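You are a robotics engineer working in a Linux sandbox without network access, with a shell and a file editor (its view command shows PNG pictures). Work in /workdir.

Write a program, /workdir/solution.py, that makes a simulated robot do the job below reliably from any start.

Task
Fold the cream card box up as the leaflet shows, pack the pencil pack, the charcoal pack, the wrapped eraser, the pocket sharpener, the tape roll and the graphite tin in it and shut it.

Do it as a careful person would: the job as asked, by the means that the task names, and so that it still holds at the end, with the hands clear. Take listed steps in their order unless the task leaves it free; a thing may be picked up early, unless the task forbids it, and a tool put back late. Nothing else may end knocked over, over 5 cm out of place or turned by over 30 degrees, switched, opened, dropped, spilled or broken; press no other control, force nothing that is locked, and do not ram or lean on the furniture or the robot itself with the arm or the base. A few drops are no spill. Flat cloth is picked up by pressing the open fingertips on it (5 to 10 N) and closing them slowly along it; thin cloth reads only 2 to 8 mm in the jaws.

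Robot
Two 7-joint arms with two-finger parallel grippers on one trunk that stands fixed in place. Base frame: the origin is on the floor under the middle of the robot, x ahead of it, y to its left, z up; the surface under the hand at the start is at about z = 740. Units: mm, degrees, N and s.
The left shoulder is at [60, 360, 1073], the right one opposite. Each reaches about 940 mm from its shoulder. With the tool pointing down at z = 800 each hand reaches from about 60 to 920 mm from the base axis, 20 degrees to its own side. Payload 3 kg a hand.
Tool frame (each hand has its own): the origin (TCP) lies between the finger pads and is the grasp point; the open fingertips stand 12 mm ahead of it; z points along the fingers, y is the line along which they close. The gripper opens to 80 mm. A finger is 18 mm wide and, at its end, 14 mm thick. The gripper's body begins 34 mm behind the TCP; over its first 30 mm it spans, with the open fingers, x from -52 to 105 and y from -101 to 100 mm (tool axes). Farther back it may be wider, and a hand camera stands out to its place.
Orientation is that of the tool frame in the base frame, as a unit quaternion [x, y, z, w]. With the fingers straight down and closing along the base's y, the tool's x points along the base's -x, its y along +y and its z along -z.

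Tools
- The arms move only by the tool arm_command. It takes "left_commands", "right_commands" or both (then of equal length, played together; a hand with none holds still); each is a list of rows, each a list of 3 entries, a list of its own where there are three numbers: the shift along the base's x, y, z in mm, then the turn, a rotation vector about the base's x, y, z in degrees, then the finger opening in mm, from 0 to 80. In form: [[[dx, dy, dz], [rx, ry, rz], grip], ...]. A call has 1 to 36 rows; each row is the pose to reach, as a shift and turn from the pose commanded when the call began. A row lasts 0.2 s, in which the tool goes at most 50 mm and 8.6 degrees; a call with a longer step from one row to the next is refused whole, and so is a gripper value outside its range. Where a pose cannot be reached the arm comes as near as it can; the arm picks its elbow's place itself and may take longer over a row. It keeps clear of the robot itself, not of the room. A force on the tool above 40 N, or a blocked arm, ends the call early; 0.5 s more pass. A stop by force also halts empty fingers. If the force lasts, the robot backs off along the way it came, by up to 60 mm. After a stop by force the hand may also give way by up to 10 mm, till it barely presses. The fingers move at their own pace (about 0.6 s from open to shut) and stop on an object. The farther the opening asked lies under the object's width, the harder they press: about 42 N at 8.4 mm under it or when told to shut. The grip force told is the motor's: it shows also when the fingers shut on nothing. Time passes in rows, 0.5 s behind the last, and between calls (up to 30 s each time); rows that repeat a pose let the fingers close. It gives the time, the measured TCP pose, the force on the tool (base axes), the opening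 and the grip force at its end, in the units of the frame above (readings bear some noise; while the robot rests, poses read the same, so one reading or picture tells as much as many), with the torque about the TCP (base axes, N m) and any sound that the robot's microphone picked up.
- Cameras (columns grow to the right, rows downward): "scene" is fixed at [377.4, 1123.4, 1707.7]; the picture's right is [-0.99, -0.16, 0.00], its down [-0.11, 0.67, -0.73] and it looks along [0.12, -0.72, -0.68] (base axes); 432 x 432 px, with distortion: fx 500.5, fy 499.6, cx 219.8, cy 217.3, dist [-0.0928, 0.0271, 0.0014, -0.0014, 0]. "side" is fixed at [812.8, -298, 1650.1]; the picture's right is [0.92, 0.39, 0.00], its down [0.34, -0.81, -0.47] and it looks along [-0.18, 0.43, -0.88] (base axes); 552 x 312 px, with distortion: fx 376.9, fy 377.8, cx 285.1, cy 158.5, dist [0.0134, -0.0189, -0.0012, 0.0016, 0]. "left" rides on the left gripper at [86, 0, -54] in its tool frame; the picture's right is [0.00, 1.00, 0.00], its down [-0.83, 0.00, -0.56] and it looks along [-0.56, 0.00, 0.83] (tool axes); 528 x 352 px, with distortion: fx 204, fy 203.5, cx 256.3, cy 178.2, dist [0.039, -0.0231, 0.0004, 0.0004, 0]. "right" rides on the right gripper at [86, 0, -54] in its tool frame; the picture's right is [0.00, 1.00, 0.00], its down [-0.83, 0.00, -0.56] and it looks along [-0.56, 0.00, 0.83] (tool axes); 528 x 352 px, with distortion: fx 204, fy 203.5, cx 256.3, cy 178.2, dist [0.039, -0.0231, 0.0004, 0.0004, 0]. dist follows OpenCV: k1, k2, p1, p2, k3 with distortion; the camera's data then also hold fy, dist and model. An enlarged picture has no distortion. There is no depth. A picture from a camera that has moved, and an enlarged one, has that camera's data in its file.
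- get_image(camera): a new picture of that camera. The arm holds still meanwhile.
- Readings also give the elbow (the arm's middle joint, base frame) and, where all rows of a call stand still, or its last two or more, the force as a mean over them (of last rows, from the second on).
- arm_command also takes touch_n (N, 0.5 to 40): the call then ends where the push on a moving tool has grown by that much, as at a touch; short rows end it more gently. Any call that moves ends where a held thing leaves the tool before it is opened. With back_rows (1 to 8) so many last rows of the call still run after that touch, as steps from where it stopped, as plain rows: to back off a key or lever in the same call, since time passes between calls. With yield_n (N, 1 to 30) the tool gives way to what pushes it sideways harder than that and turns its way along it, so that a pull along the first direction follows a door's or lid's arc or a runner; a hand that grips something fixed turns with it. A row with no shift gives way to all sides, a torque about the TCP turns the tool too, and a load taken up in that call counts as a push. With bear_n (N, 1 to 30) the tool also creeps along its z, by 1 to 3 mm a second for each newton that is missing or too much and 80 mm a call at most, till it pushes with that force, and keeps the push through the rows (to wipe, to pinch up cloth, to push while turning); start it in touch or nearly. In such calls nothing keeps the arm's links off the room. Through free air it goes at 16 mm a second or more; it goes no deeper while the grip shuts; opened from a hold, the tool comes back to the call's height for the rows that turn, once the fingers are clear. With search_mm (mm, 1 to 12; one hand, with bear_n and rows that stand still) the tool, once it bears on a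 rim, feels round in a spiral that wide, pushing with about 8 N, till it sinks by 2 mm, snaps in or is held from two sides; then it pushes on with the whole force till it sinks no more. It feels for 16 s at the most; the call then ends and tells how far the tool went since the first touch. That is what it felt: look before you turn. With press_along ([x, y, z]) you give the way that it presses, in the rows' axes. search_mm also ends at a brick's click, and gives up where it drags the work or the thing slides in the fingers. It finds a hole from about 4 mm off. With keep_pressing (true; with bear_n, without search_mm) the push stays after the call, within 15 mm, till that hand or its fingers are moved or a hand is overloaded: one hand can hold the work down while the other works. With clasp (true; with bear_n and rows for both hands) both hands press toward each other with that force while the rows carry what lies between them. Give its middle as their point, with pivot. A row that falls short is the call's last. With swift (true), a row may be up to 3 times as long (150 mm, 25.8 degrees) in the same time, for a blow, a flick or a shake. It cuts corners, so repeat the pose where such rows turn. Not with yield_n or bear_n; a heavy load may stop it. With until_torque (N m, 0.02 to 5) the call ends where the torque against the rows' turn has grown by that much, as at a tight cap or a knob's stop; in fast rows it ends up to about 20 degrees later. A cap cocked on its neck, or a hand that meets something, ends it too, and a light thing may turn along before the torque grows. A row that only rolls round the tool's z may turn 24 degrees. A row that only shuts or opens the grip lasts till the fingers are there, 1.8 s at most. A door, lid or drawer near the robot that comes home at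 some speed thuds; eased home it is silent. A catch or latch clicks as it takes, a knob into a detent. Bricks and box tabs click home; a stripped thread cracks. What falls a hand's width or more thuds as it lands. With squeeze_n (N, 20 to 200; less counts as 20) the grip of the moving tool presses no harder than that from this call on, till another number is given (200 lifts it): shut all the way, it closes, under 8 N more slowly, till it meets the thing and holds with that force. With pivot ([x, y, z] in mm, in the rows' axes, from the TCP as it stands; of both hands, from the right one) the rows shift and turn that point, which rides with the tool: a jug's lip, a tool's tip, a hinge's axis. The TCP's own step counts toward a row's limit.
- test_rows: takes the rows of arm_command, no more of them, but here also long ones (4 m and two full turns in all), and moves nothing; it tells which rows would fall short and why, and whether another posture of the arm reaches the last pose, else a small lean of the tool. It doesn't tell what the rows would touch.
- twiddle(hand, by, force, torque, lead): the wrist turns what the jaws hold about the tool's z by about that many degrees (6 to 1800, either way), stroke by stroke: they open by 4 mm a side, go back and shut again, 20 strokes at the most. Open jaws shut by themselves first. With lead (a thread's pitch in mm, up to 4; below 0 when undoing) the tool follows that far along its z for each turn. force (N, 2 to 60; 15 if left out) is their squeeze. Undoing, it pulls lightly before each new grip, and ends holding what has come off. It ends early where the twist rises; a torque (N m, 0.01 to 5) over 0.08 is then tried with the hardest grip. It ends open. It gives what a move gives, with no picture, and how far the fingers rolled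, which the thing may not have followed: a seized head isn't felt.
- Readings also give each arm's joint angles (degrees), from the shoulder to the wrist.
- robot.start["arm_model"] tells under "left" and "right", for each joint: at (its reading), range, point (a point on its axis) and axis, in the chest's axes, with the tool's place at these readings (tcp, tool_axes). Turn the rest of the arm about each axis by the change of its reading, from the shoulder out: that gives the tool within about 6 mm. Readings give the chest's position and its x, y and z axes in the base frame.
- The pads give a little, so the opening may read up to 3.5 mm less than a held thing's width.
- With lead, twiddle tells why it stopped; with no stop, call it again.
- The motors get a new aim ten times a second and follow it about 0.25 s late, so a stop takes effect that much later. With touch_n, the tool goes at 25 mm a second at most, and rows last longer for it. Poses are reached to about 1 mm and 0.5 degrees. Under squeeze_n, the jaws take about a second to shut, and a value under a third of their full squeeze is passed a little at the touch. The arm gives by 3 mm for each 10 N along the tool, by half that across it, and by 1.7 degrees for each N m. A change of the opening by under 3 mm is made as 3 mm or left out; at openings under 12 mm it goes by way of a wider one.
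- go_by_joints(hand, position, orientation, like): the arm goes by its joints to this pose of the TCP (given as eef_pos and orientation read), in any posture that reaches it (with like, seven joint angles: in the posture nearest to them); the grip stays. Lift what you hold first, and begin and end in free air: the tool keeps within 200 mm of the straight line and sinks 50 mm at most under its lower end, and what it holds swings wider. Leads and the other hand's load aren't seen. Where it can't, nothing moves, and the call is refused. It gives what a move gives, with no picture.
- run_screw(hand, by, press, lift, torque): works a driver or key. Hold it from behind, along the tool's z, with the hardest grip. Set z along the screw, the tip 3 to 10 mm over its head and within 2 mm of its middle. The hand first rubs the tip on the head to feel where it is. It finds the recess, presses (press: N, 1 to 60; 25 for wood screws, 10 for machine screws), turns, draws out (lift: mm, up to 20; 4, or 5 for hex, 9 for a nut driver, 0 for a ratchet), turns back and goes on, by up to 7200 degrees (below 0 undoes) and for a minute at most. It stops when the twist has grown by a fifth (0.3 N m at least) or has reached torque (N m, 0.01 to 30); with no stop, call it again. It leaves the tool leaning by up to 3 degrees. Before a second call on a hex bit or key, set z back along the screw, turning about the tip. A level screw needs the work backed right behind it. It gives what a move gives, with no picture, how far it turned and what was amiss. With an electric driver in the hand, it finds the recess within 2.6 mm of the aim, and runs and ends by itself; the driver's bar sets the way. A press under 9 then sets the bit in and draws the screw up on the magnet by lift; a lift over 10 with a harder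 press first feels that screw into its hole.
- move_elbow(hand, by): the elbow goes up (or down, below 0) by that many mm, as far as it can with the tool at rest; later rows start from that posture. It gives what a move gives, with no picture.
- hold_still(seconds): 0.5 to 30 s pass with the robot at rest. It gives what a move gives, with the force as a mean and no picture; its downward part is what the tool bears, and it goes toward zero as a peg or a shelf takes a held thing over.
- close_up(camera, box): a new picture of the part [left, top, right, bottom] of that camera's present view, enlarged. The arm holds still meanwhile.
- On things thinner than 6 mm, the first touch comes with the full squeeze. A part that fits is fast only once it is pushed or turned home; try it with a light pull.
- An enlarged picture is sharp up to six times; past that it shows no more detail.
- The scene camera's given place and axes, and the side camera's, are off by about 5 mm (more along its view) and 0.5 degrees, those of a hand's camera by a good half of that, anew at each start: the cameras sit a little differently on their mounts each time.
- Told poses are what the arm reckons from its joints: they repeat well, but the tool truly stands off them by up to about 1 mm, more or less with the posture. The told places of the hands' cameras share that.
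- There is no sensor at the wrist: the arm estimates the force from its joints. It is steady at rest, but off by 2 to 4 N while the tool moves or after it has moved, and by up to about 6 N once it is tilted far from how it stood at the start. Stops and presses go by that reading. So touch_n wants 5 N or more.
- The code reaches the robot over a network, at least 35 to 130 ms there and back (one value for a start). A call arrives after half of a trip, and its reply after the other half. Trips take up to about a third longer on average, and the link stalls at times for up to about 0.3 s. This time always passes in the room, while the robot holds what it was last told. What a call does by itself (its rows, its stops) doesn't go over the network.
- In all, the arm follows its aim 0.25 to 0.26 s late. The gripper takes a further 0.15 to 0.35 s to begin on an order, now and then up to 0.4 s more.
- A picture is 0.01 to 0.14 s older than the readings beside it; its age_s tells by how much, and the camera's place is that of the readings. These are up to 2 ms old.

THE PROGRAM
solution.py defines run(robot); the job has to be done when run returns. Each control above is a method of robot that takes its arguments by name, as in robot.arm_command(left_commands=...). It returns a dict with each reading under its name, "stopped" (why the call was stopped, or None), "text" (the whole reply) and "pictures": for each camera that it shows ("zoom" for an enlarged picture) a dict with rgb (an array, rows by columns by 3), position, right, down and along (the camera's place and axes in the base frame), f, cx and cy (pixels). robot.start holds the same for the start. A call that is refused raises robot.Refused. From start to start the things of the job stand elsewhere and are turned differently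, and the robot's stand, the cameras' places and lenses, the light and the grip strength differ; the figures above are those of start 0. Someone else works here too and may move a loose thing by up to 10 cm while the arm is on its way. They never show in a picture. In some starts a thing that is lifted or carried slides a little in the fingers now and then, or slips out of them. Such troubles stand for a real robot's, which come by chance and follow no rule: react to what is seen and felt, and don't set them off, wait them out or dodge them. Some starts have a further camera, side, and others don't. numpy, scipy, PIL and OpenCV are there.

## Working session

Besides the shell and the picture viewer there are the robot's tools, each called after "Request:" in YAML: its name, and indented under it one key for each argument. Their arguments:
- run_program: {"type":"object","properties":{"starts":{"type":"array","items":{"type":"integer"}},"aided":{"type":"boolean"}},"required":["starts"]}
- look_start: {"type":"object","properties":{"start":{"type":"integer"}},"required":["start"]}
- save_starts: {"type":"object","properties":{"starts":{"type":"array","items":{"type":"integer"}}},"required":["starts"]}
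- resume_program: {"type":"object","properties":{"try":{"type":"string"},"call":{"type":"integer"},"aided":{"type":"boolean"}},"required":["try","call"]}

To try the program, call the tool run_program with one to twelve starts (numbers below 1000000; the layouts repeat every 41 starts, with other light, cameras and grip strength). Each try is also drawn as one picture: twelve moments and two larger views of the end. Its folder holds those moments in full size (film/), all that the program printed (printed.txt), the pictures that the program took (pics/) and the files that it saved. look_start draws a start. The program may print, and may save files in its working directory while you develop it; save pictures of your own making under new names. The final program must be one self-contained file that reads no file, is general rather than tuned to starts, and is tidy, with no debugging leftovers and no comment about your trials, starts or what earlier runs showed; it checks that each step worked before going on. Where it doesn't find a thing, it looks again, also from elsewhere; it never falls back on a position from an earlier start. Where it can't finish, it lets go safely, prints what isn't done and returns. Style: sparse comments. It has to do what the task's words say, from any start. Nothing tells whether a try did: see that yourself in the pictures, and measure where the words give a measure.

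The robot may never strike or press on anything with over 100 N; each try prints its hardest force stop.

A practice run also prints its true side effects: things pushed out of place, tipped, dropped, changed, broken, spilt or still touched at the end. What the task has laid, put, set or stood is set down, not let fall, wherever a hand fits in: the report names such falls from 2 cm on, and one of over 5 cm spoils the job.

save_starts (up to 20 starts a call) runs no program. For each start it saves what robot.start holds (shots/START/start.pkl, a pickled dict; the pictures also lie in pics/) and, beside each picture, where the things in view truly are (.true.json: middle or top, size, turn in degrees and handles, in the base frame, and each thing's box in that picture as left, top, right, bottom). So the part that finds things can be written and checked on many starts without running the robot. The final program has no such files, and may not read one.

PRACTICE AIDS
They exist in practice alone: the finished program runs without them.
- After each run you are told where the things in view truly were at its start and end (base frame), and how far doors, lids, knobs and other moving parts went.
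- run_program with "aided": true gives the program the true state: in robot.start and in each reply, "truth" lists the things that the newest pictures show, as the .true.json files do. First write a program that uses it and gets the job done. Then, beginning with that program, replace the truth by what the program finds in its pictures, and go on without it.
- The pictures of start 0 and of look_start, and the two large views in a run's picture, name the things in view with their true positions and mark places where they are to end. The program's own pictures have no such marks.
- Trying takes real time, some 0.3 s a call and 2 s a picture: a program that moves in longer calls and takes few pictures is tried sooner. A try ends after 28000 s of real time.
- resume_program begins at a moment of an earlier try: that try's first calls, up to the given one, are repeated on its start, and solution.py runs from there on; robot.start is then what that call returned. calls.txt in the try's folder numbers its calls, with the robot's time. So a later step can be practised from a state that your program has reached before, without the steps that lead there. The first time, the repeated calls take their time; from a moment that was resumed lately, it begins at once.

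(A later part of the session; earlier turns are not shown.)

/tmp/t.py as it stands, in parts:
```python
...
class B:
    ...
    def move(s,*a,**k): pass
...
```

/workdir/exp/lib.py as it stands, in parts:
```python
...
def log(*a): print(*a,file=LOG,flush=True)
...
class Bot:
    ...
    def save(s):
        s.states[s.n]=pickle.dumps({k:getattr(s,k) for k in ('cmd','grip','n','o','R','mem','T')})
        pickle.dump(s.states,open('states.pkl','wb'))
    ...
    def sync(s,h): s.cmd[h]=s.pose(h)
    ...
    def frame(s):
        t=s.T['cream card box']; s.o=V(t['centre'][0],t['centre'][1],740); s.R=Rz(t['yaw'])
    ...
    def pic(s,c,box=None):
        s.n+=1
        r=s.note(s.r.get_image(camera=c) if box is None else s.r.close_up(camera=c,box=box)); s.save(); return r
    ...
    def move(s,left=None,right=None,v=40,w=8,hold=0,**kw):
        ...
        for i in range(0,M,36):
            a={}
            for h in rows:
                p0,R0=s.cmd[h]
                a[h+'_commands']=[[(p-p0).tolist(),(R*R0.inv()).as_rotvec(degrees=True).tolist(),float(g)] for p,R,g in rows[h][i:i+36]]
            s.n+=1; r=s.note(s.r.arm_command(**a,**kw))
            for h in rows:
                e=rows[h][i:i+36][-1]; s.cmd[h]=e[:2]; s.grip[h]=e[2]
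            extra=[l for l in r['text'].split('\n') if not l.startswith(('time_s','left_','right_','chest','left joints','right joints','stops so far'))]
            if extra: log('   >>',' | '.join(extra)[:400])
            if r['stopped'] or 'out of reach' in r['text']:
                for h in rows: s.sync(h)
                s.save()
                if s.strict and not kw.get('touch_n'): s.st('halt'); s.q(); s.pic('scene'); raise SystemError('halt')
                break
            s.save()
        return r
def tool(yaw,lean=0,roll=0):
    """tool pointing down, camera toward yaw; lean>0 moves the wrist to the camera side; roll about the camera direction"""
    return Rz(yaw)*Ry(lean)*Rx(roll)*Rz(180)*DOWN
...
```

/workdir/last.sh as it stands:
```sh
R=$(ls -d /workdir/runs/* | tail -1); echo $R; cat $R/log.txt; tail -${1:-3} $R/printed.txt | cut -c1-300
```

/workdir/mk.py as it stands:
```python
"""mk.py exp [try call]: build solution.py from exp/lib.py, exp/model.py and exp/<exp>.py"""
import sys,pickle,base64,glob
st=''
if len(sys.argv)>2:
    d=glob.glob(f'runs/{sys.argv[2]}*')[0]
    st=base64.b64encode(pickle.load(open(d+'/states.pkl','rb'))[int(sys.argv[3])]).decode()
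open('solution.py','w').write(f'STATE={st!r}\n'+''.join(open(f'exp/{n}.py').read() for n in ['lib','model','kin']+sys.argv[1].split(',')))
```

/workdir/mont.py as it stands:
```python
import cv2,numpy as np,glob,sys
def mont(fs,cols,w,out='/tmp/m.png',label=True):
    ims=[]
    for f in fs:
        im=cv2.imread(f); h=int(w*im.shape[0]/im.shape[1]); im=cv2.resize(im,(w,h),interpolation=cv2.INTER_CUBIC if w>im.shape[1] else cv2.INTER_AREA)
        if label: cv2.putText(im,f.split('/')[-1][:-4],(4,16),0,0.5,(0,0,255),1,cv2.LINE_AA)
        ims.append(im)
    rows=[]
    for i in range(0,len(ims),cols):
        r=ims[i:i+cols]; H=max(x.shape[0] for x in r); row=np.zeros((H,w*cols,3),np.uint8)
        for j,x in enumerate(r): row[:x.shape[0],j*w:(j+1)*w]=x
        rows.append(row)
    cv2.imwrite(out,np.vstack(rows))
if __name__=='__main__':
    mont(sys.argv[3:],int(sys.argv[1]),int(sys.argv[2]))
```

Request:
resume_program:
  try: "038_start2"
  call: 126
  aided: true

```text
start 2: the program ran to its end; ended at 300 s after 16 calls; force stops 0; side effects: none; picture: runs/039_start2/film.png
truly, at the start (base frame, mm): cream card box middle [540.0, 159.0, 741.0], turned -94.0 degrees; pencil pack middle [459.0, -186.0, 753.0], turned 105.0 degrees; cream card box inside top [542.0, 159.0, 743.0], turned -94.0 degrees; charcoal pack middle [521.0, -179.0, 753.0], turned 105.0 degrees; wrapped eraser middle [590.0, -200.0, 753.0], turned 105.0 degrees; pocket sharpener middle [565.0, -108.0, 755.0], turned 105.0 degrees; tape roll middle [652.0, -184.0, 754.0], turned 105.0 degrees; graphite tin middle [627.0, -91.0, 754.0], turned 105.0 degrees; cream card box back wall middle [640.0, 152.0, 741.0], turned to -0.0 degrees (shut 90.0, open 0.0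); goods tray middle [551.0, -161.0, 746.0], turned 105.0 degrees; cream card box lid middle [735.0, 147.0, 741.0], turned to 0.0 degrees (shut 90.0, open 0.0); cream card box left back ear middle [647.0, 277.0, 741.0], turned to 0.0 degrees (shut 90.0, open 0.0); cream card box right back ear middle [632.0, 28.0, 741.0], turned to 0.0 degrees (shut 90.0, open 0.0); cream card box left side middle [548.0, 284.0, 741.0], turned to 0.0 degrees (shut 90.0, open 0.0); cream card box right side middle [532.0, 34.0, 741.0], turned to 0.0 degrees (shut 90.0, open 0.0); cream card box left lid wing middle [745.0, 261.0, 741.0], turned to 0.0 degrees (shut 90.0, open 0.0)
truly, at the end (base frame, mm): cream card box middle [560.0, 238.0, 742.0], turned -15.0 degrees; pencil pack middle [459.0, -186.0, 753.0], turned 105.0 degrees; cream card box inside top [561.0, 239.0, 743.0], turned -15.0 degrees; charcoal pack middle [521.0, -179.0, 753.0], turned 105.0 degrees; wrapped eraser middle [590.0, -200.0, 753.0], turned 105.0 degrees; pocket sharpener middle [565.0, -108.0, 755.0], turned 105.0 degrees; tape roll middle [652.0, -184.0, 754.0], turned 105.0 degrees; graphite tin middle [627.0, -91.0, 754.0], turned 105.0 degrees; cream card box inner wall middle [539.0, 158.0, 796.0], turned to 43.9 degrees (shut 90.0, open 0.0); cream card box wall top middle [534.0, 137.0, 782.0], turned to 56.6 degrees (shut 90.0, open 0.0); cream card box front wall middle [537.0, 150.0, 760.0], turned to 52.2 degrees (shut 90.0, open 0.0); cream card box left front ear middle [471.0, 184.0, 765.0], turned to 87.5 degrees (shut 90.0, open 0.0); cream card box right front ear middle [611.0, 147.0, 765.0], turned to 87.5 degrees (shut 90.0, open 0.0); cream card box left back ear middle [507.0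, 329.0, 765.0], turned to 86.1 degrees (shut 90.0, open 0.0); cream card box right back ear middle [652.0, 291.0, 765.0], turned to 85.9 degrees (shut 90.0, open 0.0); cream card box back wall middle [586.0, 335.0, 742.0], turned to 0.1 degrees (shut 90.0, open 0.0)
truly, parts that move: cream card box back wall turns from 90 (shut) to 0 (open) degrees: -0 at the start, -1 to 0.1 on the way, 0.1 at the end; cream card box lid turns from 90 (shut) to 0 (open) degrees: 0 at the start, 0 to 0.8 on the way, -0 at the end; cream card box left back ear turns from 90 (shut) to 0 (open) degrees: 0 at the start, 0 to 86.3 on the way, 86.1 at the end; cream card box right back ear turns from 90 (shut) to 0 (open) degrees: 0 at the start, 0 to 86 on the way, 85.9 at the end; cream card box left side turns from 90 (shut) to 0 (open) degrees: 0 at the start, 0 to 89.9 on the way, 88.7 at the end; cream card box right side turns from 90 (shut) to 0 (open) degrees: 0 at the start, 0 to 90.5 on the way, 90.1 at the end; cream card box left lid wing turns from 90 (shut) to 0 (open) degrees: 0 at the start, 0 to 0.2 on the way, 0.2 at the end; cream card box left front ear turns from 90 (shut) to 0 (open) degrees: 85.6 at the start, 85.6 to 90.1 on the way, 87.5 at the end
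```

```bash
cd /workdir && sh last.sh | cut -c1-210
```

```text
/workdir/runs/039_start2
127 90 42      L[-33.4  85.2   4. ][-1.1  4.3 27.3] R[ 27.7 -58.   51. ][ 2.2 -1.9  1.9] box[0. 0. 1.]-0/0 iw=10.0 wt=78.4 LB=86.2 fw=90.5 RF=90.3 Rs=89.5 LF=90.1
128 100 42     L[-33.4  85.2   4. ][-1.1  4.4 27.3] R[ 27.9 -56.7  44.3][ 0.8 -1.2  4.3] box[0. 0. 1.]-0/0 iw=10.0 wt=87.3 LB=86.2 fw=90.5 RF=90.3 Rs=89.5 LF=90.0
129 110 42     L[-33.4  85.1   4. ][-1.   4.4 27.3] R[ 28.1 -56.6  38.1][ 0.6 -3.   4.6] box[0. 0. 1.]-0/0 iw=10.4 wt=95.7 fw=90.5 LB=86.2 RF=90.0 Rs=89.9 LF=90.0
130 120 42     L[-33.4  85.1   4. ][-1.   4.4 27.3] R[ 27.9 -57.4  32.3][1.1 0.2 6. ] box[0. 0. 1.]-0/0 iw=15.9 wt=98.3 fw=90.6 LB=86.2 RF=90.1 Rs=90.0 LF=90.1
131 130 40     L[-33.4  85.1   4. ][-1.   4.3 27.3] R[ 27.8 -59.7  27.2][2.1 2.5 4. ] box[0. 0. 1.]-0/0 iw=26.4 wt=98.4 fw=90.5 LB=86.2 RF=90.0 Rs=90.0 LF=90.0
132 140 35     L[-33.4  85.1   4. ][-1.1  4.3 27.3] R[ 27.1 -61.4  22.2][1.8 3.9 3.2] box[0. 0. 1.]-0/0 iw=36.6 wt=98.4 fw=90.5 LB=86.2 RF=90.0 Rs=90.1 LF=90.0
133 150 29     L[-33.3  85.1   4. ][-0.8  3.8 27.3] R[ 26.7 -63.6  17.7][-0.2  3.7  3.6] box[0. 0. 1.]-0/0 iw=47.3 fw=90.5 wt=98.2 LB=86.2 RF=90.0 Rs=90.1 LF=90.0
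134 160 23     L[-33.2  84.9   4. ][-0.7  3.5 27.2] R[ 26.8 -66.6  15.3][0.2 4.7 3.9] box[0. 0. 1.]-0/0 iw=58.1 fw=90.4 wt=97.9 LB=86.2 RF=89.9 LF=89.9 Rs=90.1
135 16         L[-33.2  84.9   4. ][-0.5  3.5 27.1] R[ 27.  -68.3  15.1][-2.   2.2  7. ] box[0. 0. 1.]-0/0 iw=72.6 fw=89.7 wt=88.4 LB=86.2 RF=89.6 LF=89.6 Rs=90.1
20.1 24.6
136 shut       L[-33.2  84.9   4. ][-0.3  3.3 27. ] R[ 27.1 -69.4  15.3][-1.   3.8  8. ] box[ 0.3 -1.   1. ]-0/0 iw=80.0 fw=89.3 wt=83.9 LB=86.2 RF=89.6 LF=89.6 Rs=90.1
18.0 35.4
137 open       L[-33.2  84.8   4. ][-0.7  3.3 27.4] R[ 27.  -70.3  15.6][0.9 2.  0.5] box[ 0.3 -1.   1. ]-0/0 fw=87.2 iw=71.6 wt=78.4 LB=86.2 RF=89.5 LF=89.5 Rs=90.1
138 up         L[-33.9  85.6 149.2][ 0.6 -1.6  0.2] R[ 28.  -73.8 149.2][ 0.   0.7 -0.8] box[ 0.5 -1.9  2. ]-0/0 iw=43.9 wt=56.6 LB=86.1 RF=87.5 fw=52.2 LF=87.5 Rs=90.1
142 end        L[ -0.  120.4 200. ][ 0.6 -1.   1.2] R[  -0.1 -120.6  199.4][-0.4 -0.  -0.5] box[ 0.5 -1.9  2. ]-0/0 iw=43.9 wt=56.6 fw=52.2 LF=87.5 RF=87.5 LB=86.1 RB=85.9
```

```bash
cd /workdir && cat > exp/e7.py <<'E'
def run(robot):
    b=Bot(robot); X=28
    def S(t): b.st(t); log('      ',b.last['right_grip_width'],b.last['right_grasp_force'])
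    for z in (14,17,20,23,17,12):
        b.move(right=((X,-71,z),None,0),v=3,hold=3); S(f'z{z}')
    b.move(right=((X,-78,14),None,0),v=3,hold=3); S('y')
    b.move(right=((X,-70,14),None,24),v=3,hold=3); S('24')
    b.move(right=((X,-68,5),None,24),v=3,hold=3); S('low')
    b.move(right=((X,-72,7),None,0),hold=5); S('shut')
    b.move(right=((X,-73,12),None,0),hold=5); S('shut up')
    b.move(right=(None,None,40),hold=3); b.st('open')
    b.move(right=((X,-73,150),),left=((-34,85,150),),v=25); b.st('up')
    b.move(left=((0,120,200),tool(180),80),right=((0,-120,200),tool(0),80)); b.pic('left'); b.pic('right'); b.pic('scene'); b.st('end')
E
python3 mk.py steps,e7 039 136
```

```text
(no output)
```

Request:
resume_program:
  try: "039_start2"
  call: 136
  aided: true

```text
start 2: the program crashed; ended at 297 s after 3 calls; force stops 1, the hardest at 45 N; side effects: set box is still touched; set box front is still touched; set box inner is still touched; picture: runs/040_start2/film.png
truly, at the start (base frame, mm): cream card box middle [540.0, 159.0, 741.0], turned -94.0 degrees; pencil pack middle [459.0, -186.0, 753.0], turned 105.0 degrees; cream card box inside top [542.0, 159.0, 743.0], turned -94.0 degrees; charcoal pack middle [521.0, -179.0, 753.0], turned 105.0 degrees; wrapped eraser middle [590.0, -200.0, 753.0], turned 105.0 degrees; pocket sharpener middle [565.0, -108.0, 755.0], turned 105.0 degrees; tape roll middle [652.0, -184.0, 754.0], turned 105.0 degrees; graphite tin middle [627.0, -91.0, 754.0], turned 105.0 degrees; cream card box back wall middle [640.0, 152.0, 741.0], turned to -0.0 degrees (shut 90.0, open 0.0); goods tray middle [551.0, -161.0, 746.0], turned 105.0 degrees; cream card box lid middle [735.0, 147.0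, 741.0], turned to 0.0 degrees (shut 90.0, open 0.0); cream card box left back ear middle [647.0, 277.0, 741.0], turned to 0.0 degrees (shut 90.0, open 0.0); cream card box right back ear middle [632.0, 28.0, 741.0], turned to 0.0 degrees (shut 90.0, open 0.0); cream card box left side middle [548.0, 284.0, 741.0], turned to 0.0 degrees (shut 90.0, open 0.0); cream card box right side middle [532.0, 34.0, 741.0], turned to 0.0 degrees (shut 90.0, open 0.0); cream card box left lid wing middle [745.0, 261.0, 741.0], turned to 0.0 degrees (shut 90.0, open 0.0)
truly, at the end (base frame, mm): cream card box middle [562.0, 241.0, 742.0], turned -15.0 degrees; pencil pack middle [459.0, -186.0, 753.0], turned 105.0 degrees; cream card box inside top [562.0, 243.0, 743.0], turned -15.0 degrees; charcoal pack middle [521.0, -179.0, 753.0], turned 105.0 degrees; wrapped eraser middle [590.0, -200.0, 753.0], turned 105.0 degrees; pocket sharpener middle [565.0, -108.0, 755.0], turned 105.0 degrees; tape roll middle [652.0, -184.0, 754.0], turned 105.0 degrees; graphite tin middle [627.0, -91.0, 754.0], turned 105.0 degrees; cream card box inner wall middle [544.0, 173.0, 768.0], turned to 109.8 degrees (shut 90.0, open 0.0); cream card box front wall middle [542.0, 167.0, 765.0], turned to 90.0 degrees (shut 90.0, open 0.0); cream card box wall top middle [543.0, 170.0, 790.0], turned to 70.3 degrees (shut 90.0, open 0.0); cream card box back wall middle [588.0, 338.0, 742.0], turned to -0.0 degrees (shut 90.0, open 0.0); cream card box left back ear middle [509.0, 333.0, 765.0], turned to 86.2 degrees (shut 90.0, open 0.0); cream card box right front ear middle [613.0, 151.0, 765.0], turned to 89.6 degrees (shut 90.0, open 0.0); cream card box left front ear middle [473.0,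 189.0, 765.0], turned to 89.6 degrees (shut 90.0, open 0.0); cream card box right side middle [660.0, 215.0, 765.0], turned to 90.1 degrees (shut 90.0, open 0.0)
truly, parts that move: cream card box back wall turns from 90 (shut) to 0 (open) degrees: -0 at the start, -0 to -0 on the way, -0 at the end; cream card box lid turns from 90 (shut) to 0 (open) degrees: 0 at the start, 0 to 0 on the way, 0 at the end; cream card box left back ear turns from 90 (shut) to 0 (open) degrees: 0 at the start, 0 to 86.2 on the way, 86.2 at the end; cream card box right back ear turns from 90 (shut) to 0 (open) degrees: 0 at the start, 0 to 86 on the way, 86 at the end; cream card box left side turns from 90 (shut) to 0 (open) degrees: 0 at the start, 0 to 88.7 on the way, 88.7 at the end; cream card box right side turns from 90 (shut) to 0 (open) degrees: 0 at the start, 0 to 90.1 on the way, 90.1 at the end; cream card box left lid wing turns from 90 (shut) to 0 (open) degrees: 0 at the start, 0 to 0 on the way, 0 at the end; cream card box wall top turns from 90 (shut) to 0 (open) degrees: 63.9 at the start, 63.9 to 98.4 on the way, 70.3 at the end
Traceback (most recent call last):
  File "solution.py", line 366, in run
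    b.move(right=((X,-71,z),None,0),v=3,hold=3); S(f'z{z}')
    ~~~~~~^^^^^^^^^^^^^^^^^^^^^^^^^^^^^^^^^^^^^
  File "solution.py", line 90, in move
    if s.strict and not kw.get('touch_n'): s.st('halt'); s.q(); s.pic('scene'); raise SystemError('halt')
                                                                                ^^^^^^^^^^^^^^^^^^^^^^^^^
SystemError: halt
```

```bash
cd /workdir && sh last.sh | cut -c1-210
```

```text
/workdir/runs/040_start2
137 z14        L[-33.2  84.8   4. ][-0.5  3.3 27.3] R[ 26.9 -70.   15.6][0.3 1.7 2.5] box[ 0.3 -1.   1. ]-0/0 iw=87.3 fw=90.0 wt=78.6 LB=86.2 RF=89.6 LF=89.6 Rs=90.1
       16.7 30.0
   >> stopped in row 4 (left hand): the force on the tool passed its limit at 45 N (the readings are from after the stop); the commanded pose is now the measured one
138 halt       L[-32.7  85.    4.5][-1.   3.3 28.3] R[ 28.  -72.2  16.4][-1.1  0.6 -1.3] box[1.7 1.5 2. ]-0/0 iw=109.9 fw=90.0 wt=70.2 LB=86.2 RF=89.6 LF=89.6 Rs=90.1
     q [-8, 29, 9, 136, -20, 15, 3] [283, 379, 1310] [36, 57, 13, 78, -15, 47, -112] [298, -164, 1180]
    if s.strict and not kw.get('touch_n'): s.st('halt'); s.q(); s.pic('scene'); raise SystemError('halt')
                                                                                ^^^^^^^^^^^^^^^^^^^^^^^^^
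SystemError: halt
```

```bash
cd /workdir && python3 - <<'E'
import json
for l in open('runs/040_start2/replies.txt'):
    r=json.loads(l)
    if r['n']==138: print(r['text'][:1500]); print(list(r.keys()))
E
cat > exp/e7.py <<'E'
def run(robot):
    b=Bot(robot); X=28
    def S(t): b.st(t); log('      ',b.last['right_grip_width'],b.last['right_grasp_force'])
    S('0')
    b.move(right=(None,None,40),hold=3); b.st('open')
    b.move(right=((X,-73,150),),left=((-34,85,150),),v=25); b.st('up')
    b.move(left=((0,180,200),tool(180),80),right=((60,-20,150),tool(0),80)); b.pic('left'); b.pic('right'); b.pic('scene'); b.st('end')
E
python3 mk.py steps,e7 040 138
```

```text
time_s: 297.1
left_eef_pos: [550.2, 330.4, 756.5]
left_orientation: [0.136, 0.991, 0.009, 0.006]
left_wrist_force: [0.2, -0.5, 1.0]
left_mean force: [-0.09, 3.4, 28.3]
left_torque: [0.16, -0.01, 0.09]
left_grip_width: 79.6
left_grasp_force: 0.1
left_joint angles: [-8.0, 28.8, 8.6, 136.2, -19.7, 15.1, 3.0]
left_elbow: [283.0, 378.9, 1310.0]
right_eef_pos: [568.3, 163.0, 768.4]
right_orientation: [0.992, -0.129, 0.001, -0.002]
right_wrist_force: [2.1, 0.2, -1.5]
right_mean force: [-0.95, 0.84, -1.32]
right_torque: [-0.22, -0.02, -0.24]
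right_grip_width: 9.2
right_grasp_force: 26.6
right_joint angles: [36.1, 56.6, 12.7, 78.1, -14.6, 46.6, -111.8]
right_elbow: [297.9, -164.0, 1180.0]
right joints allow a turn about the tool's z of: [150.0, -110.0]
chest position: [-0.1, -0.3, 1073.0]
chest axes: [[1.0, 0.0, 0.0001], [0.0, 1.0, 0.0003], [-0.0001, -0.0003, 1.0]]
stops so far: 1, the hardest at 45 N
stopped in row 4 (left hand): the force on the tool passed its limit at 45 N (the readings are from after the stop); the commanded pose is now the measured one
['n', 'stopped', 'text', 'time_s', 'left_eef_pos', 'left_orientation', 'left_wrist_force', 'left_mean force', 'left_torque', 'left_grip_width', 'left_grasp_force', 'left_joint angles', 'left_elbow', 'right_eef_pos', 'right_orientation', 'right_wrist_force', 'right_mean force', 'right_torque', 'right_grip_width', 'right_grasp_force', 'right_joint angles', 'right_elbow', "right joints allow a turn about the tool's z of", 'chest position', 'chest axes', 'stops so far', 'stopped in row 4 (left hand)', 'truth']
```

Request:
resume_program:
  try: "040_start2"
  call: 138
  aided: true

```text
start 2: the program ran to its end; ended at 302 s after 6 calls; force stops 1, the hardest at 45 N; side effects: none; picture: runs/041_start2/film.png
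truly, at the start (base frame, mm): cream card box middle [540.0, 159.0, 741.0], turned -94.0 degrees; pencil pack middle [459.0, -186.0, 753.0], turned 105.0 degrees; cream card box inside top [542.0, 159.0, 743.0], turned -94.0 degrees; charcoal pack middle [521.0, -179.0, 753.0], turned 105.0 degrees; wrapped eraser middle [590.0, -200.0, 753.0], turned 105.0 degrees; pocket sharpener middle [565.0, -108.0, 755.0], turned 105.0 degrees; tape roll middle [652.0, -184.0, 754.0], turned 105.0 degrees; graphite tin middle [627.0, -91.0, 754.0], turned 105.0 degrees; cream card box back wall middle [640.0, 152.0, 741.0], turned to -0.0 degrees (shut 90.0, open 0.0); goods tray middle [551.0, -161.0, 746.0], turned 105.0 degrees; cream card box lid middle [735.0, 147.0, 741.0], turned to 0.0 degrees (shut 90.0, open 0.0); cream card box left back ear middle [647.0, 277.0, 741.0], turned to 0.0 degrees (shut 90.0, open 0.0); cream card box right back ear middle [632.0, 28.0, 741.0], turned to 0.0 degrees (shut 90.0, open 0.0); cream card box left side middle [548.0, 284.0, 741.0], turned to 0.0 degrees (shut 90.0, open 0.0); cream card box right side middle [532.0, 34.0, 741.0], turned to 0.0 degrees (shut 90.0, open 0.0); cream card box left lid wing middle [745.0, 261.0, 741.0], turned to 0.0 degrees (shut 90.0, open 0.0)
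truly, at the end (base frame, mm): cream card box middle [562.0, 241.0, 742.0], turned -15.0 degrees; pencil pack middle [459.0, -186.0, 753.0], turned 105.0 degrees; cream card box inside top [562.0, 242.0, 743.0], turned -15.0 degrees; charcoal pack middle [521.0, -179.0, 753.0], turned 105.0 degrees; wrapped eraser middle [590.0, -200.0, 753.0], turned 105.0 degrees; pocket sharpener middle [565.0, -108.0, 755.0], turned 105.0 degrees; tape roll middle [652.0, -184.0, 754.0], turned 105.0 degrees; graphite tin middle [627.0, -91.0, 754.0], turned 105.0 degrees; cream card box wall top middle [543.0, 170.0, 790.0], turned to 69.8 degrees (shut 90.0, open 0.0); cream card box right side middle [660.0, 214.0, 765.0], turned to 90.1 degrees (shut 90.0, open 0.0); cream card box inner wall middle [544.0, 174.0, 768.0], turned to 108.4 degrees (shut 90.0, open 0.0); cream card box front wall middle [542.0, 167.0, 765.0], turned to 89.8 degrees (shut 90.0, open 0.0); cream card box right back ear middle [654.0, 294.0, 765.0], turned to 86.0 degrees (shut 90.0, open 0.0); cream card box left front ear middle [473.0, 189.0, 765.0], turned to 89.6 degrees (shut 90.0, open 0.0); cream card box back wall middle [588.0, 338.0, 742.0], turned to -0.0 degrees (shut 90.0, open 0.0); cream card box left side middle [464.0, 267.0, 765.0], turned to 90.1 degrees (shut 90.0, open 0.0)
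truly, parts that move: cream card box back wall turns from 90 (shut) to 0 (open) degrees: -0 at the start, -0 to -0 on the way, -0 at the end; cream card box lid turns from 90 (shut) to 0 (open) degrees: 0 at the start, 0 to 0 on the way, 0 at the end; cream card box left back ear turns from 90 (shut) to 0 (open) degrees: 0 at the start, 0 to 86.2 on the way, 86.2 at the end; cream card box right back ear turns from 90 (shut) to 0 (open) degrees: 0 at the start, 0 to 86 on the way, 86 at the end; cream card box left side turns from 90 (shut) to 0 (open) degrees: 0 at the start, 0 to 90.1 on the way, 90.1 at the end; cream card box right side turns from 90 (shut) to 0 (open) degrees: 0 at the start, 0 to 90.1 on the way, 90.1 at the end; cream card box left lid wing turns from 90 (shut) to 0 (open) degrees: 0 at the start, 0 to 0 on the way, 0 at the end; cream card box inner wall turns from 90 (shut) to 0 (open) degrees: 80 at the start, 80 to 109.9 on the way, 108.4 at the end
```

```bash
cd /workdir && sh last.sh | cut -c1-210; R=$(ls -d runs/* | tail -1); python3 mont.py 2 900 $R/pics/*left.png $R/pics/*right.png | tail -1; ls $R/pics | head -20
```

```text
/workdir/runs/041_start2
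138 0          L[-32.7  85.    4.5][-1.   3.3 28.3] R[ 27.8 -72.4  16.3][-1.1  0.6 -1.3] box[1.7 1.5 2. ]-0/0 iw=109.9 fw=90.0 wt=70.2 LB=86.2 RF=89.6 Rs=90.1 Ls=90.1
       9.2 26.4
139 open       L[-32.7  85.1   4.2][ 0.3 -2.   4.9] R[ 27.5 -72.5  16.4][ 2.1  0.7 -1.5] box[1.7 1.5 1. ]-0/0 iw=108.5 fw=89.7 wt=69.7 LB=86.2 RF=89.6 Rs=90.1 Ls=90.1
140 up         L[-30.6  86.7 160.8][ 1.  -1.7 -0.1] R[ 27.8 -73.6 149.4][ 0.6  0.5 -2.1] box[1.7 1.5 2. ]-0/0 wt=69.8 iw=108.4 fw=89.8 RF=89.6 LB=86.2 Rs=90.1 RB=86.0
144 end        L[  4.  181.7 210.6][ 0.7 -0.5  0.6] R[ 59.9 -20.4 149.6][-0.4  0.2  0. ] box[1.7 1.5 2. ]-0/0 wt=69.8 Rs=90.1 iw=108.4 fw=89.8 RB=86.0 LF=89.6 Ls=90.1
184_left.json
184_left.png
185_right.json
185_right.png
186_scene.json
186_scene.png
```

```bash
cd /workdir
grep -il "click\|heard\|sound" runs/*/replies.txt; grep -ioh ".\{60\}click.\{60\}" runs/0[34]*/replies.txt | head; python3 mont.py 2 900 runs/041_start2/pics/184_left.png runs/041_start2/pics/185_right.png
```

```text
(no output)
```

View /tmp/m.png

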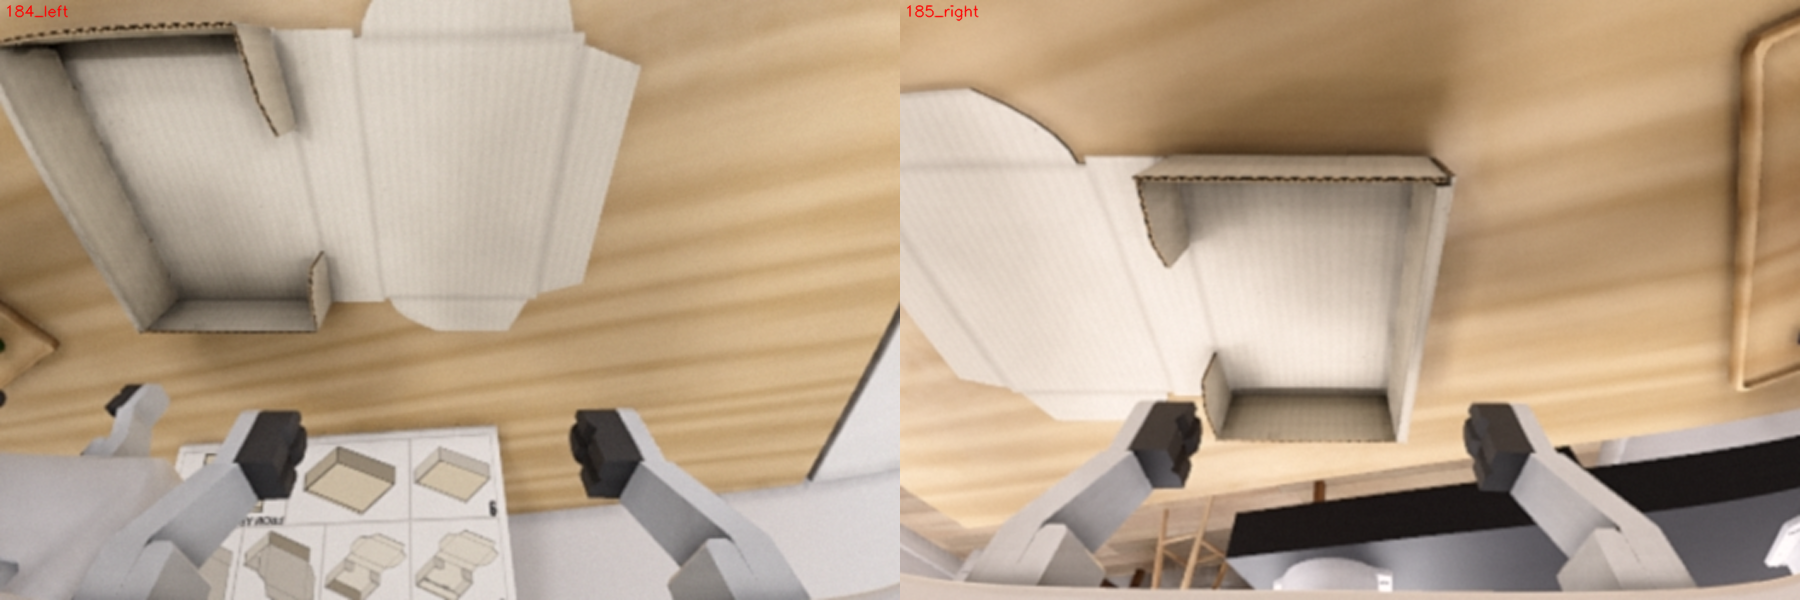

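```bash
cd /workdir && python3 - <<'E'
s=open('exp/lib.py').read()
s=s.replace("""                for h in rows: s.sync(h)
                s.save()""","""                for h in (('left','right') if r['stopped'] else rows): s.sync(h)
                s.save()""")
s=s.replace("'left joints','right joints','stops so far'","'left joints','right joints','stops so far'")
open('exp/lib.py','w').write(s)
E
cat > exp/e7.py <<'E'
def run(robot):
    b=Bot(robot); b.frame(); b.sync('left'); b.strict=False
    def S(t): b.st(t); log('      ',b.last['right_grip_width'],b.last['right_grasp_force'])
    b.move(right=[((56,-66,150),tool(0),0),((56,-66,60),)],hold=2); S('above')
    b.move(right=((0,-71,60),tool(270),0),hold=1)
    b.move(right=((0,-71,54),),hold=1)
    for z in (50,47,44,41,38):
        b.move(right=((0,-71,z),),v=3,hold=2); S(f'z{z}')
    b.move(right=((0,-71,70),),v=10,hold=2); S('off')
    b.move(right=((56,-73,70),tool(0),30)); b.move(right=((56,-73,10),),v=15,hold=1); S('astride')
    b.move(right=(None,None,0),hold=5); S('shut')
    for z in (7,4,1):
        b.move(right=((56,-73,z),),v=3,hold=2); S(f'z{z}')
    b.move(right=((56,-73,9),),v=3); b.move(right=(None,None,30),hold=3); S('open')
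    b.move(right=((56,-73,100),),v=25); S('up')
    b.move(right=((0,-20,70),tool(90),80)); r=b.pic('right'); b.pic('right',[130,60,400,240])
E
python3 mk.py steps,e7 041 144
```

```text
(no output)
```

Request:
resume_program:
  try: "041_start2"
  call: 144
  aided: true

```text
start 2: the program ran to its end; ended at 335 s after 21 calls; force stops 1, the hardest at 45 N; side effects: none; picture: runs/042_start2/film.png
truly, at the start (base frame, mm): cream card box middle [540.0, 159.0, 741.0], turned -94.0 degrees; pencil pack middle [459.0, -186.0, 753.0], turned 105.0 degrees; cream card box inside top [542.0, 159.0, 743.0], turned -94.0 degrees; charcoal pack middle [521.0, -179.0, 753.0], turned 105.0 degrees; wrapped eraser middle [590.0, -200.0, 753.0], turned 105.0 degrees; pocket sharpener middle [565.0, -108.0, 755.0], turned 105.0 degrees; tape roll middle [652.0, -184.0, 754.0], turned 105.0 degrees; graphite tin middle [627.0, -91.0, 754.0], turned 105.0 degrees; cream card box back wall middle [640.0, 152.0, 741.0], turned to -0.0 degrees (shut 90.0, open 0.0); goods tray middle [551.0, -161.0, 746.0], turned 105.0 degrees; cream card box lid middle [735.0, 147.0, 741.0], turned to 0.0 degrees (shut 90.0, open 0.0); cream card box left back ear middle [647.0, 277.0, 741.0], turned to 0.0 degrees (shut 90.0, open 0.0); cream card box right back ear middle [632.0, 28.0, 741.0], turned to 0.0 degrees (shut 90.0, open 0.0); cream card box left side middle [548.0, 284.0, 741.0], turned to 0.0 degrees (shut 90.0, open 0.0); cream card box right side middle [532.0, 34.0, 741.0], turned to 0.0 degrees (shut 90.0, open 0.0); cream card box left lid wing middle [745.0, 261.0, 741.0], turned to 0.0 degrees (shut 90.0, open 0.0)
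truly, at the end (base frame, mm): cream card box middle [561.0, 233.0, 742.0], turned -16.0 degrees; pencil pack middle [459.0, -186.0, 753.0], turned 105.0 degrees; cream card box inside top [561.0, 234.0, 743.0], turned -16.0 degrees; charcoal pack middle [521.0, -179.0, 753.0], turned 105.0 degrees; wrapped eraser middle [590.0, -200.0, 753.0], turned 105.0 degrees; pocket sharpener middle [565.0, -108.0, 755.0], turned 105.0 degrees; tape roll middle [652.0, -184.0, 754.0], turned 105.0 degrees; graphite tin middle [627.0, -91.0, 754.0], turned 105.0 degrees; cream card box inner wall middle [538.0, 155.0, 788.0], turned to 65.5 degrees (shut 90.0, open 0.0); cream card box front wall middle [536.0, 145.0, 760.0], turned to 52.3 degrees (shut 90.0, open 0.0); cream card box wall top middle [532.0, 132.0, 782.0], turned to 54.8 degrees (shut 90.0, open 0.0); cream card box right front ear middle [610.0, 141.0, 765.0], turned to 87.4 degrees (shut 90.0, open 0.0); cream card box left front ear middle [471.0, 181.0, 765.0], turned to 87.4 degrees (shut 90.0, open 0.0); cream card box right side middle [658.0, 205.0, 765.0], turned to 90.0 degrees (shut 90.0, open 0.0); cream card box left side middle [463.0, 261.0, 765.0], turned to 90.0 degrees (shut 90.0, open 0.0); cream card box left back ear middle [509.0, 325.0, 765.0], turned to 86.0 degrees (shut 90.0, open 0.0)
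truly, parts that move: cream card box back wall turns from 90 (shut) to 0 (open) degrees: -0 at the start, -0 to 1.1 on the way, 1.1 at the end; cream card box lid turns from 90 (shut) to 0 (open) degrees: 0 at the start, 0 to 0 on the way, 0 at the end; cream card box left back ear turns from 90 (shut) to 0 (open) degrees: 0 at the start, 0 to 86.2 on the way, 86 at the end; cream card box right back ear turns from 90 (shut) to 0 (open) degrees: 0 at the start, 0 to 86 on the way, 85.7 at the end; cream card box left side turns from 90 (shut) to 0 (open) degrees: 0 at the start, 0 to 90.1 on the way, 90 at the end; cream card box right side turns from 90 (shut) to 0 (open) degrees: 0 at the start, 0 to 90.1 on the way, 90 at the end; cream card box left lid wing turns from 90 (shut) to 0 (open) degrees: 0 at the start, 0 to 0 on the way, 0 at the end; cream card box inner wall turns from 90 (shut) to 0 (open) degrees: 80 at the start, 65.5 to 112 on the way, 65.5 at the end
```

```bash
cd /workdir && sh last.sh | sed 's/L\[[^R]*R\[/R[/' | cut -c1-210; R=$(ls -d runs/* | tail -1); python3 mont.py 2 900 $R/pics/*.png | tail -1; ls $R/pics | head -20
```

```text
/workdir/runs/042_start2
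145 above      R[ 56.3 -66.1  59.6][ 0.3  1.  -0.5] box[0. 0. 2.]-0/0 RF=89.6 wt=69.8 iw=108.4 fw=89.8 Rs=90.1 RB=86.0 Ls=90.1
       0.0 31.3
148 z50        R[ -0.1 -70.8  51.2][-0.6 -0.4  3.1] box[0. 0. 1.]-0/0 wt=69.8 iw=108.3 fw=89.8 RF=89.6 Rs=90.1 Ls=90.1 RB=86.0 LB=86.2
       0.0 31.3
149 z47        R[ -0.  -70.5  51.1][-1.7 -2.4  7.3] box[0. 0. 1.]-0/0 wt=69.9 iw=108.2 fw=89.8 RF=89.6 Rs=90.1 Ls=90.1 RB=86.0 LB=86.2
       0.0 31.5
150 z44        R[  0.2 -70.1  50.7][-1.5 -2.5 12.1] box[0. 0. 1.]-0/0 wt=70.0 iw=108.0 fw=89.8 RF=89.6 Rs=90.1 Ls=90.1 RB=86.0 LB=86.2
       0.0 31.4
151 z41        R[  0.3 -69.8  50.6][-4.1 -4.6 17.6] box[-0.3  1.   1. ]-0/0 wt=70.0 iw=107.9 fw=89.9 RF=89.6 Rs=90.1 Ls=90.1 RB=86.0 LB=86.2
       0.0 31.6
152 z38        R[  0.3 -69.5  50.6][-5.2 -6.3 23. ] box[-0.3  1.   1. ]-0/0 wt=69.3 iw=108.6 fw=90.5 RF=90.0 Rs=90.1 Ls=90.1 RB=86.0 LB=86.2
       0.0 32.1
153 off        R[  0.  -71.   69.8][ 1.   0.5 -0.3] box[0. 0. 2.]-0/0 wt=70.1 iw=107.6 fw=89.7 RF=89.6 Rs=90.1 Ls=90.1 RB=86.0 LB=86.2
       0.0 31.0
155 astride    R[ 55.5 -72.9   9.6][ 0.9  1.  -2.1] box[0. 0. 2.]-0/0 RF=89.6 fw=89.7 iw=107.6 wt=70.1 Rs=90.1 RB=86.0 Ls=90.1
       29.9 0.1
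156 shut       R[ 55.5 -72.9   9.8][ 0.8  1.2 -2. ] box[-0.3  1.   2. ]-0/0 RF=89.7 fw=90.1 iw=112.0 wt=68.0 Rs=90.0 RB=85.9 Ls=90.0
       9.2 42.9
157 z7         R[ 55.8 -72.5   9.8][-0.3 -0.6  3. ] box[0.7 1.2 2. ]-0/0 RF=89.7 fw=90.1 iw=112.0 wt=68.0 Rs=90.0 RB=85.9 Ls=90.0
       9.2 42.8
158 z4         R[ 56.2 -72.    9.7][-0.1 -1.   8. ] box[0.7 1.2 2. ]-0/0 RF=89.7 fw=90.1 iw=112.0 wt=68.0 Rs=90.0 RB=85.9 Ls=90.0
       9.2 43.2
159 z1         R[ 56.3 -71.9   9.6][-2.3 -4.7 13.8] box[0.7 1.2 2. ]-0/0 RF=89.7 fw=90.1 iw=111.9 wt=68.1 Rs=90.0 RB=85.9 Ls=90.0
       9.2 43.0
161 open       R[ 56.1 -73.    8.6][ 0.6  0.7 -1. ] box[ 1.1 -8.   2. ]-1/0 RF=89.5 iw=86.0 fw=87.4 wt=68.9 Rs=90.0 RB=85.8 Ls=90.0
       30.3 0.9
162 up         R[ 55.4 -72.8  99.9][ 1.2  0.1 -2.2] box[  3.6 -13.5  65. ]-0/15 RF=89.4 iw=81.3 fw=86.7 wt=68.2 Rs=90.0 RB=85.8 Ls=90.0 bw=1.1
       30.3 1.1
187_scene.json
187_scene.png
208_right.json
208_right.png
209_zoom.json
209_zoom.png
```

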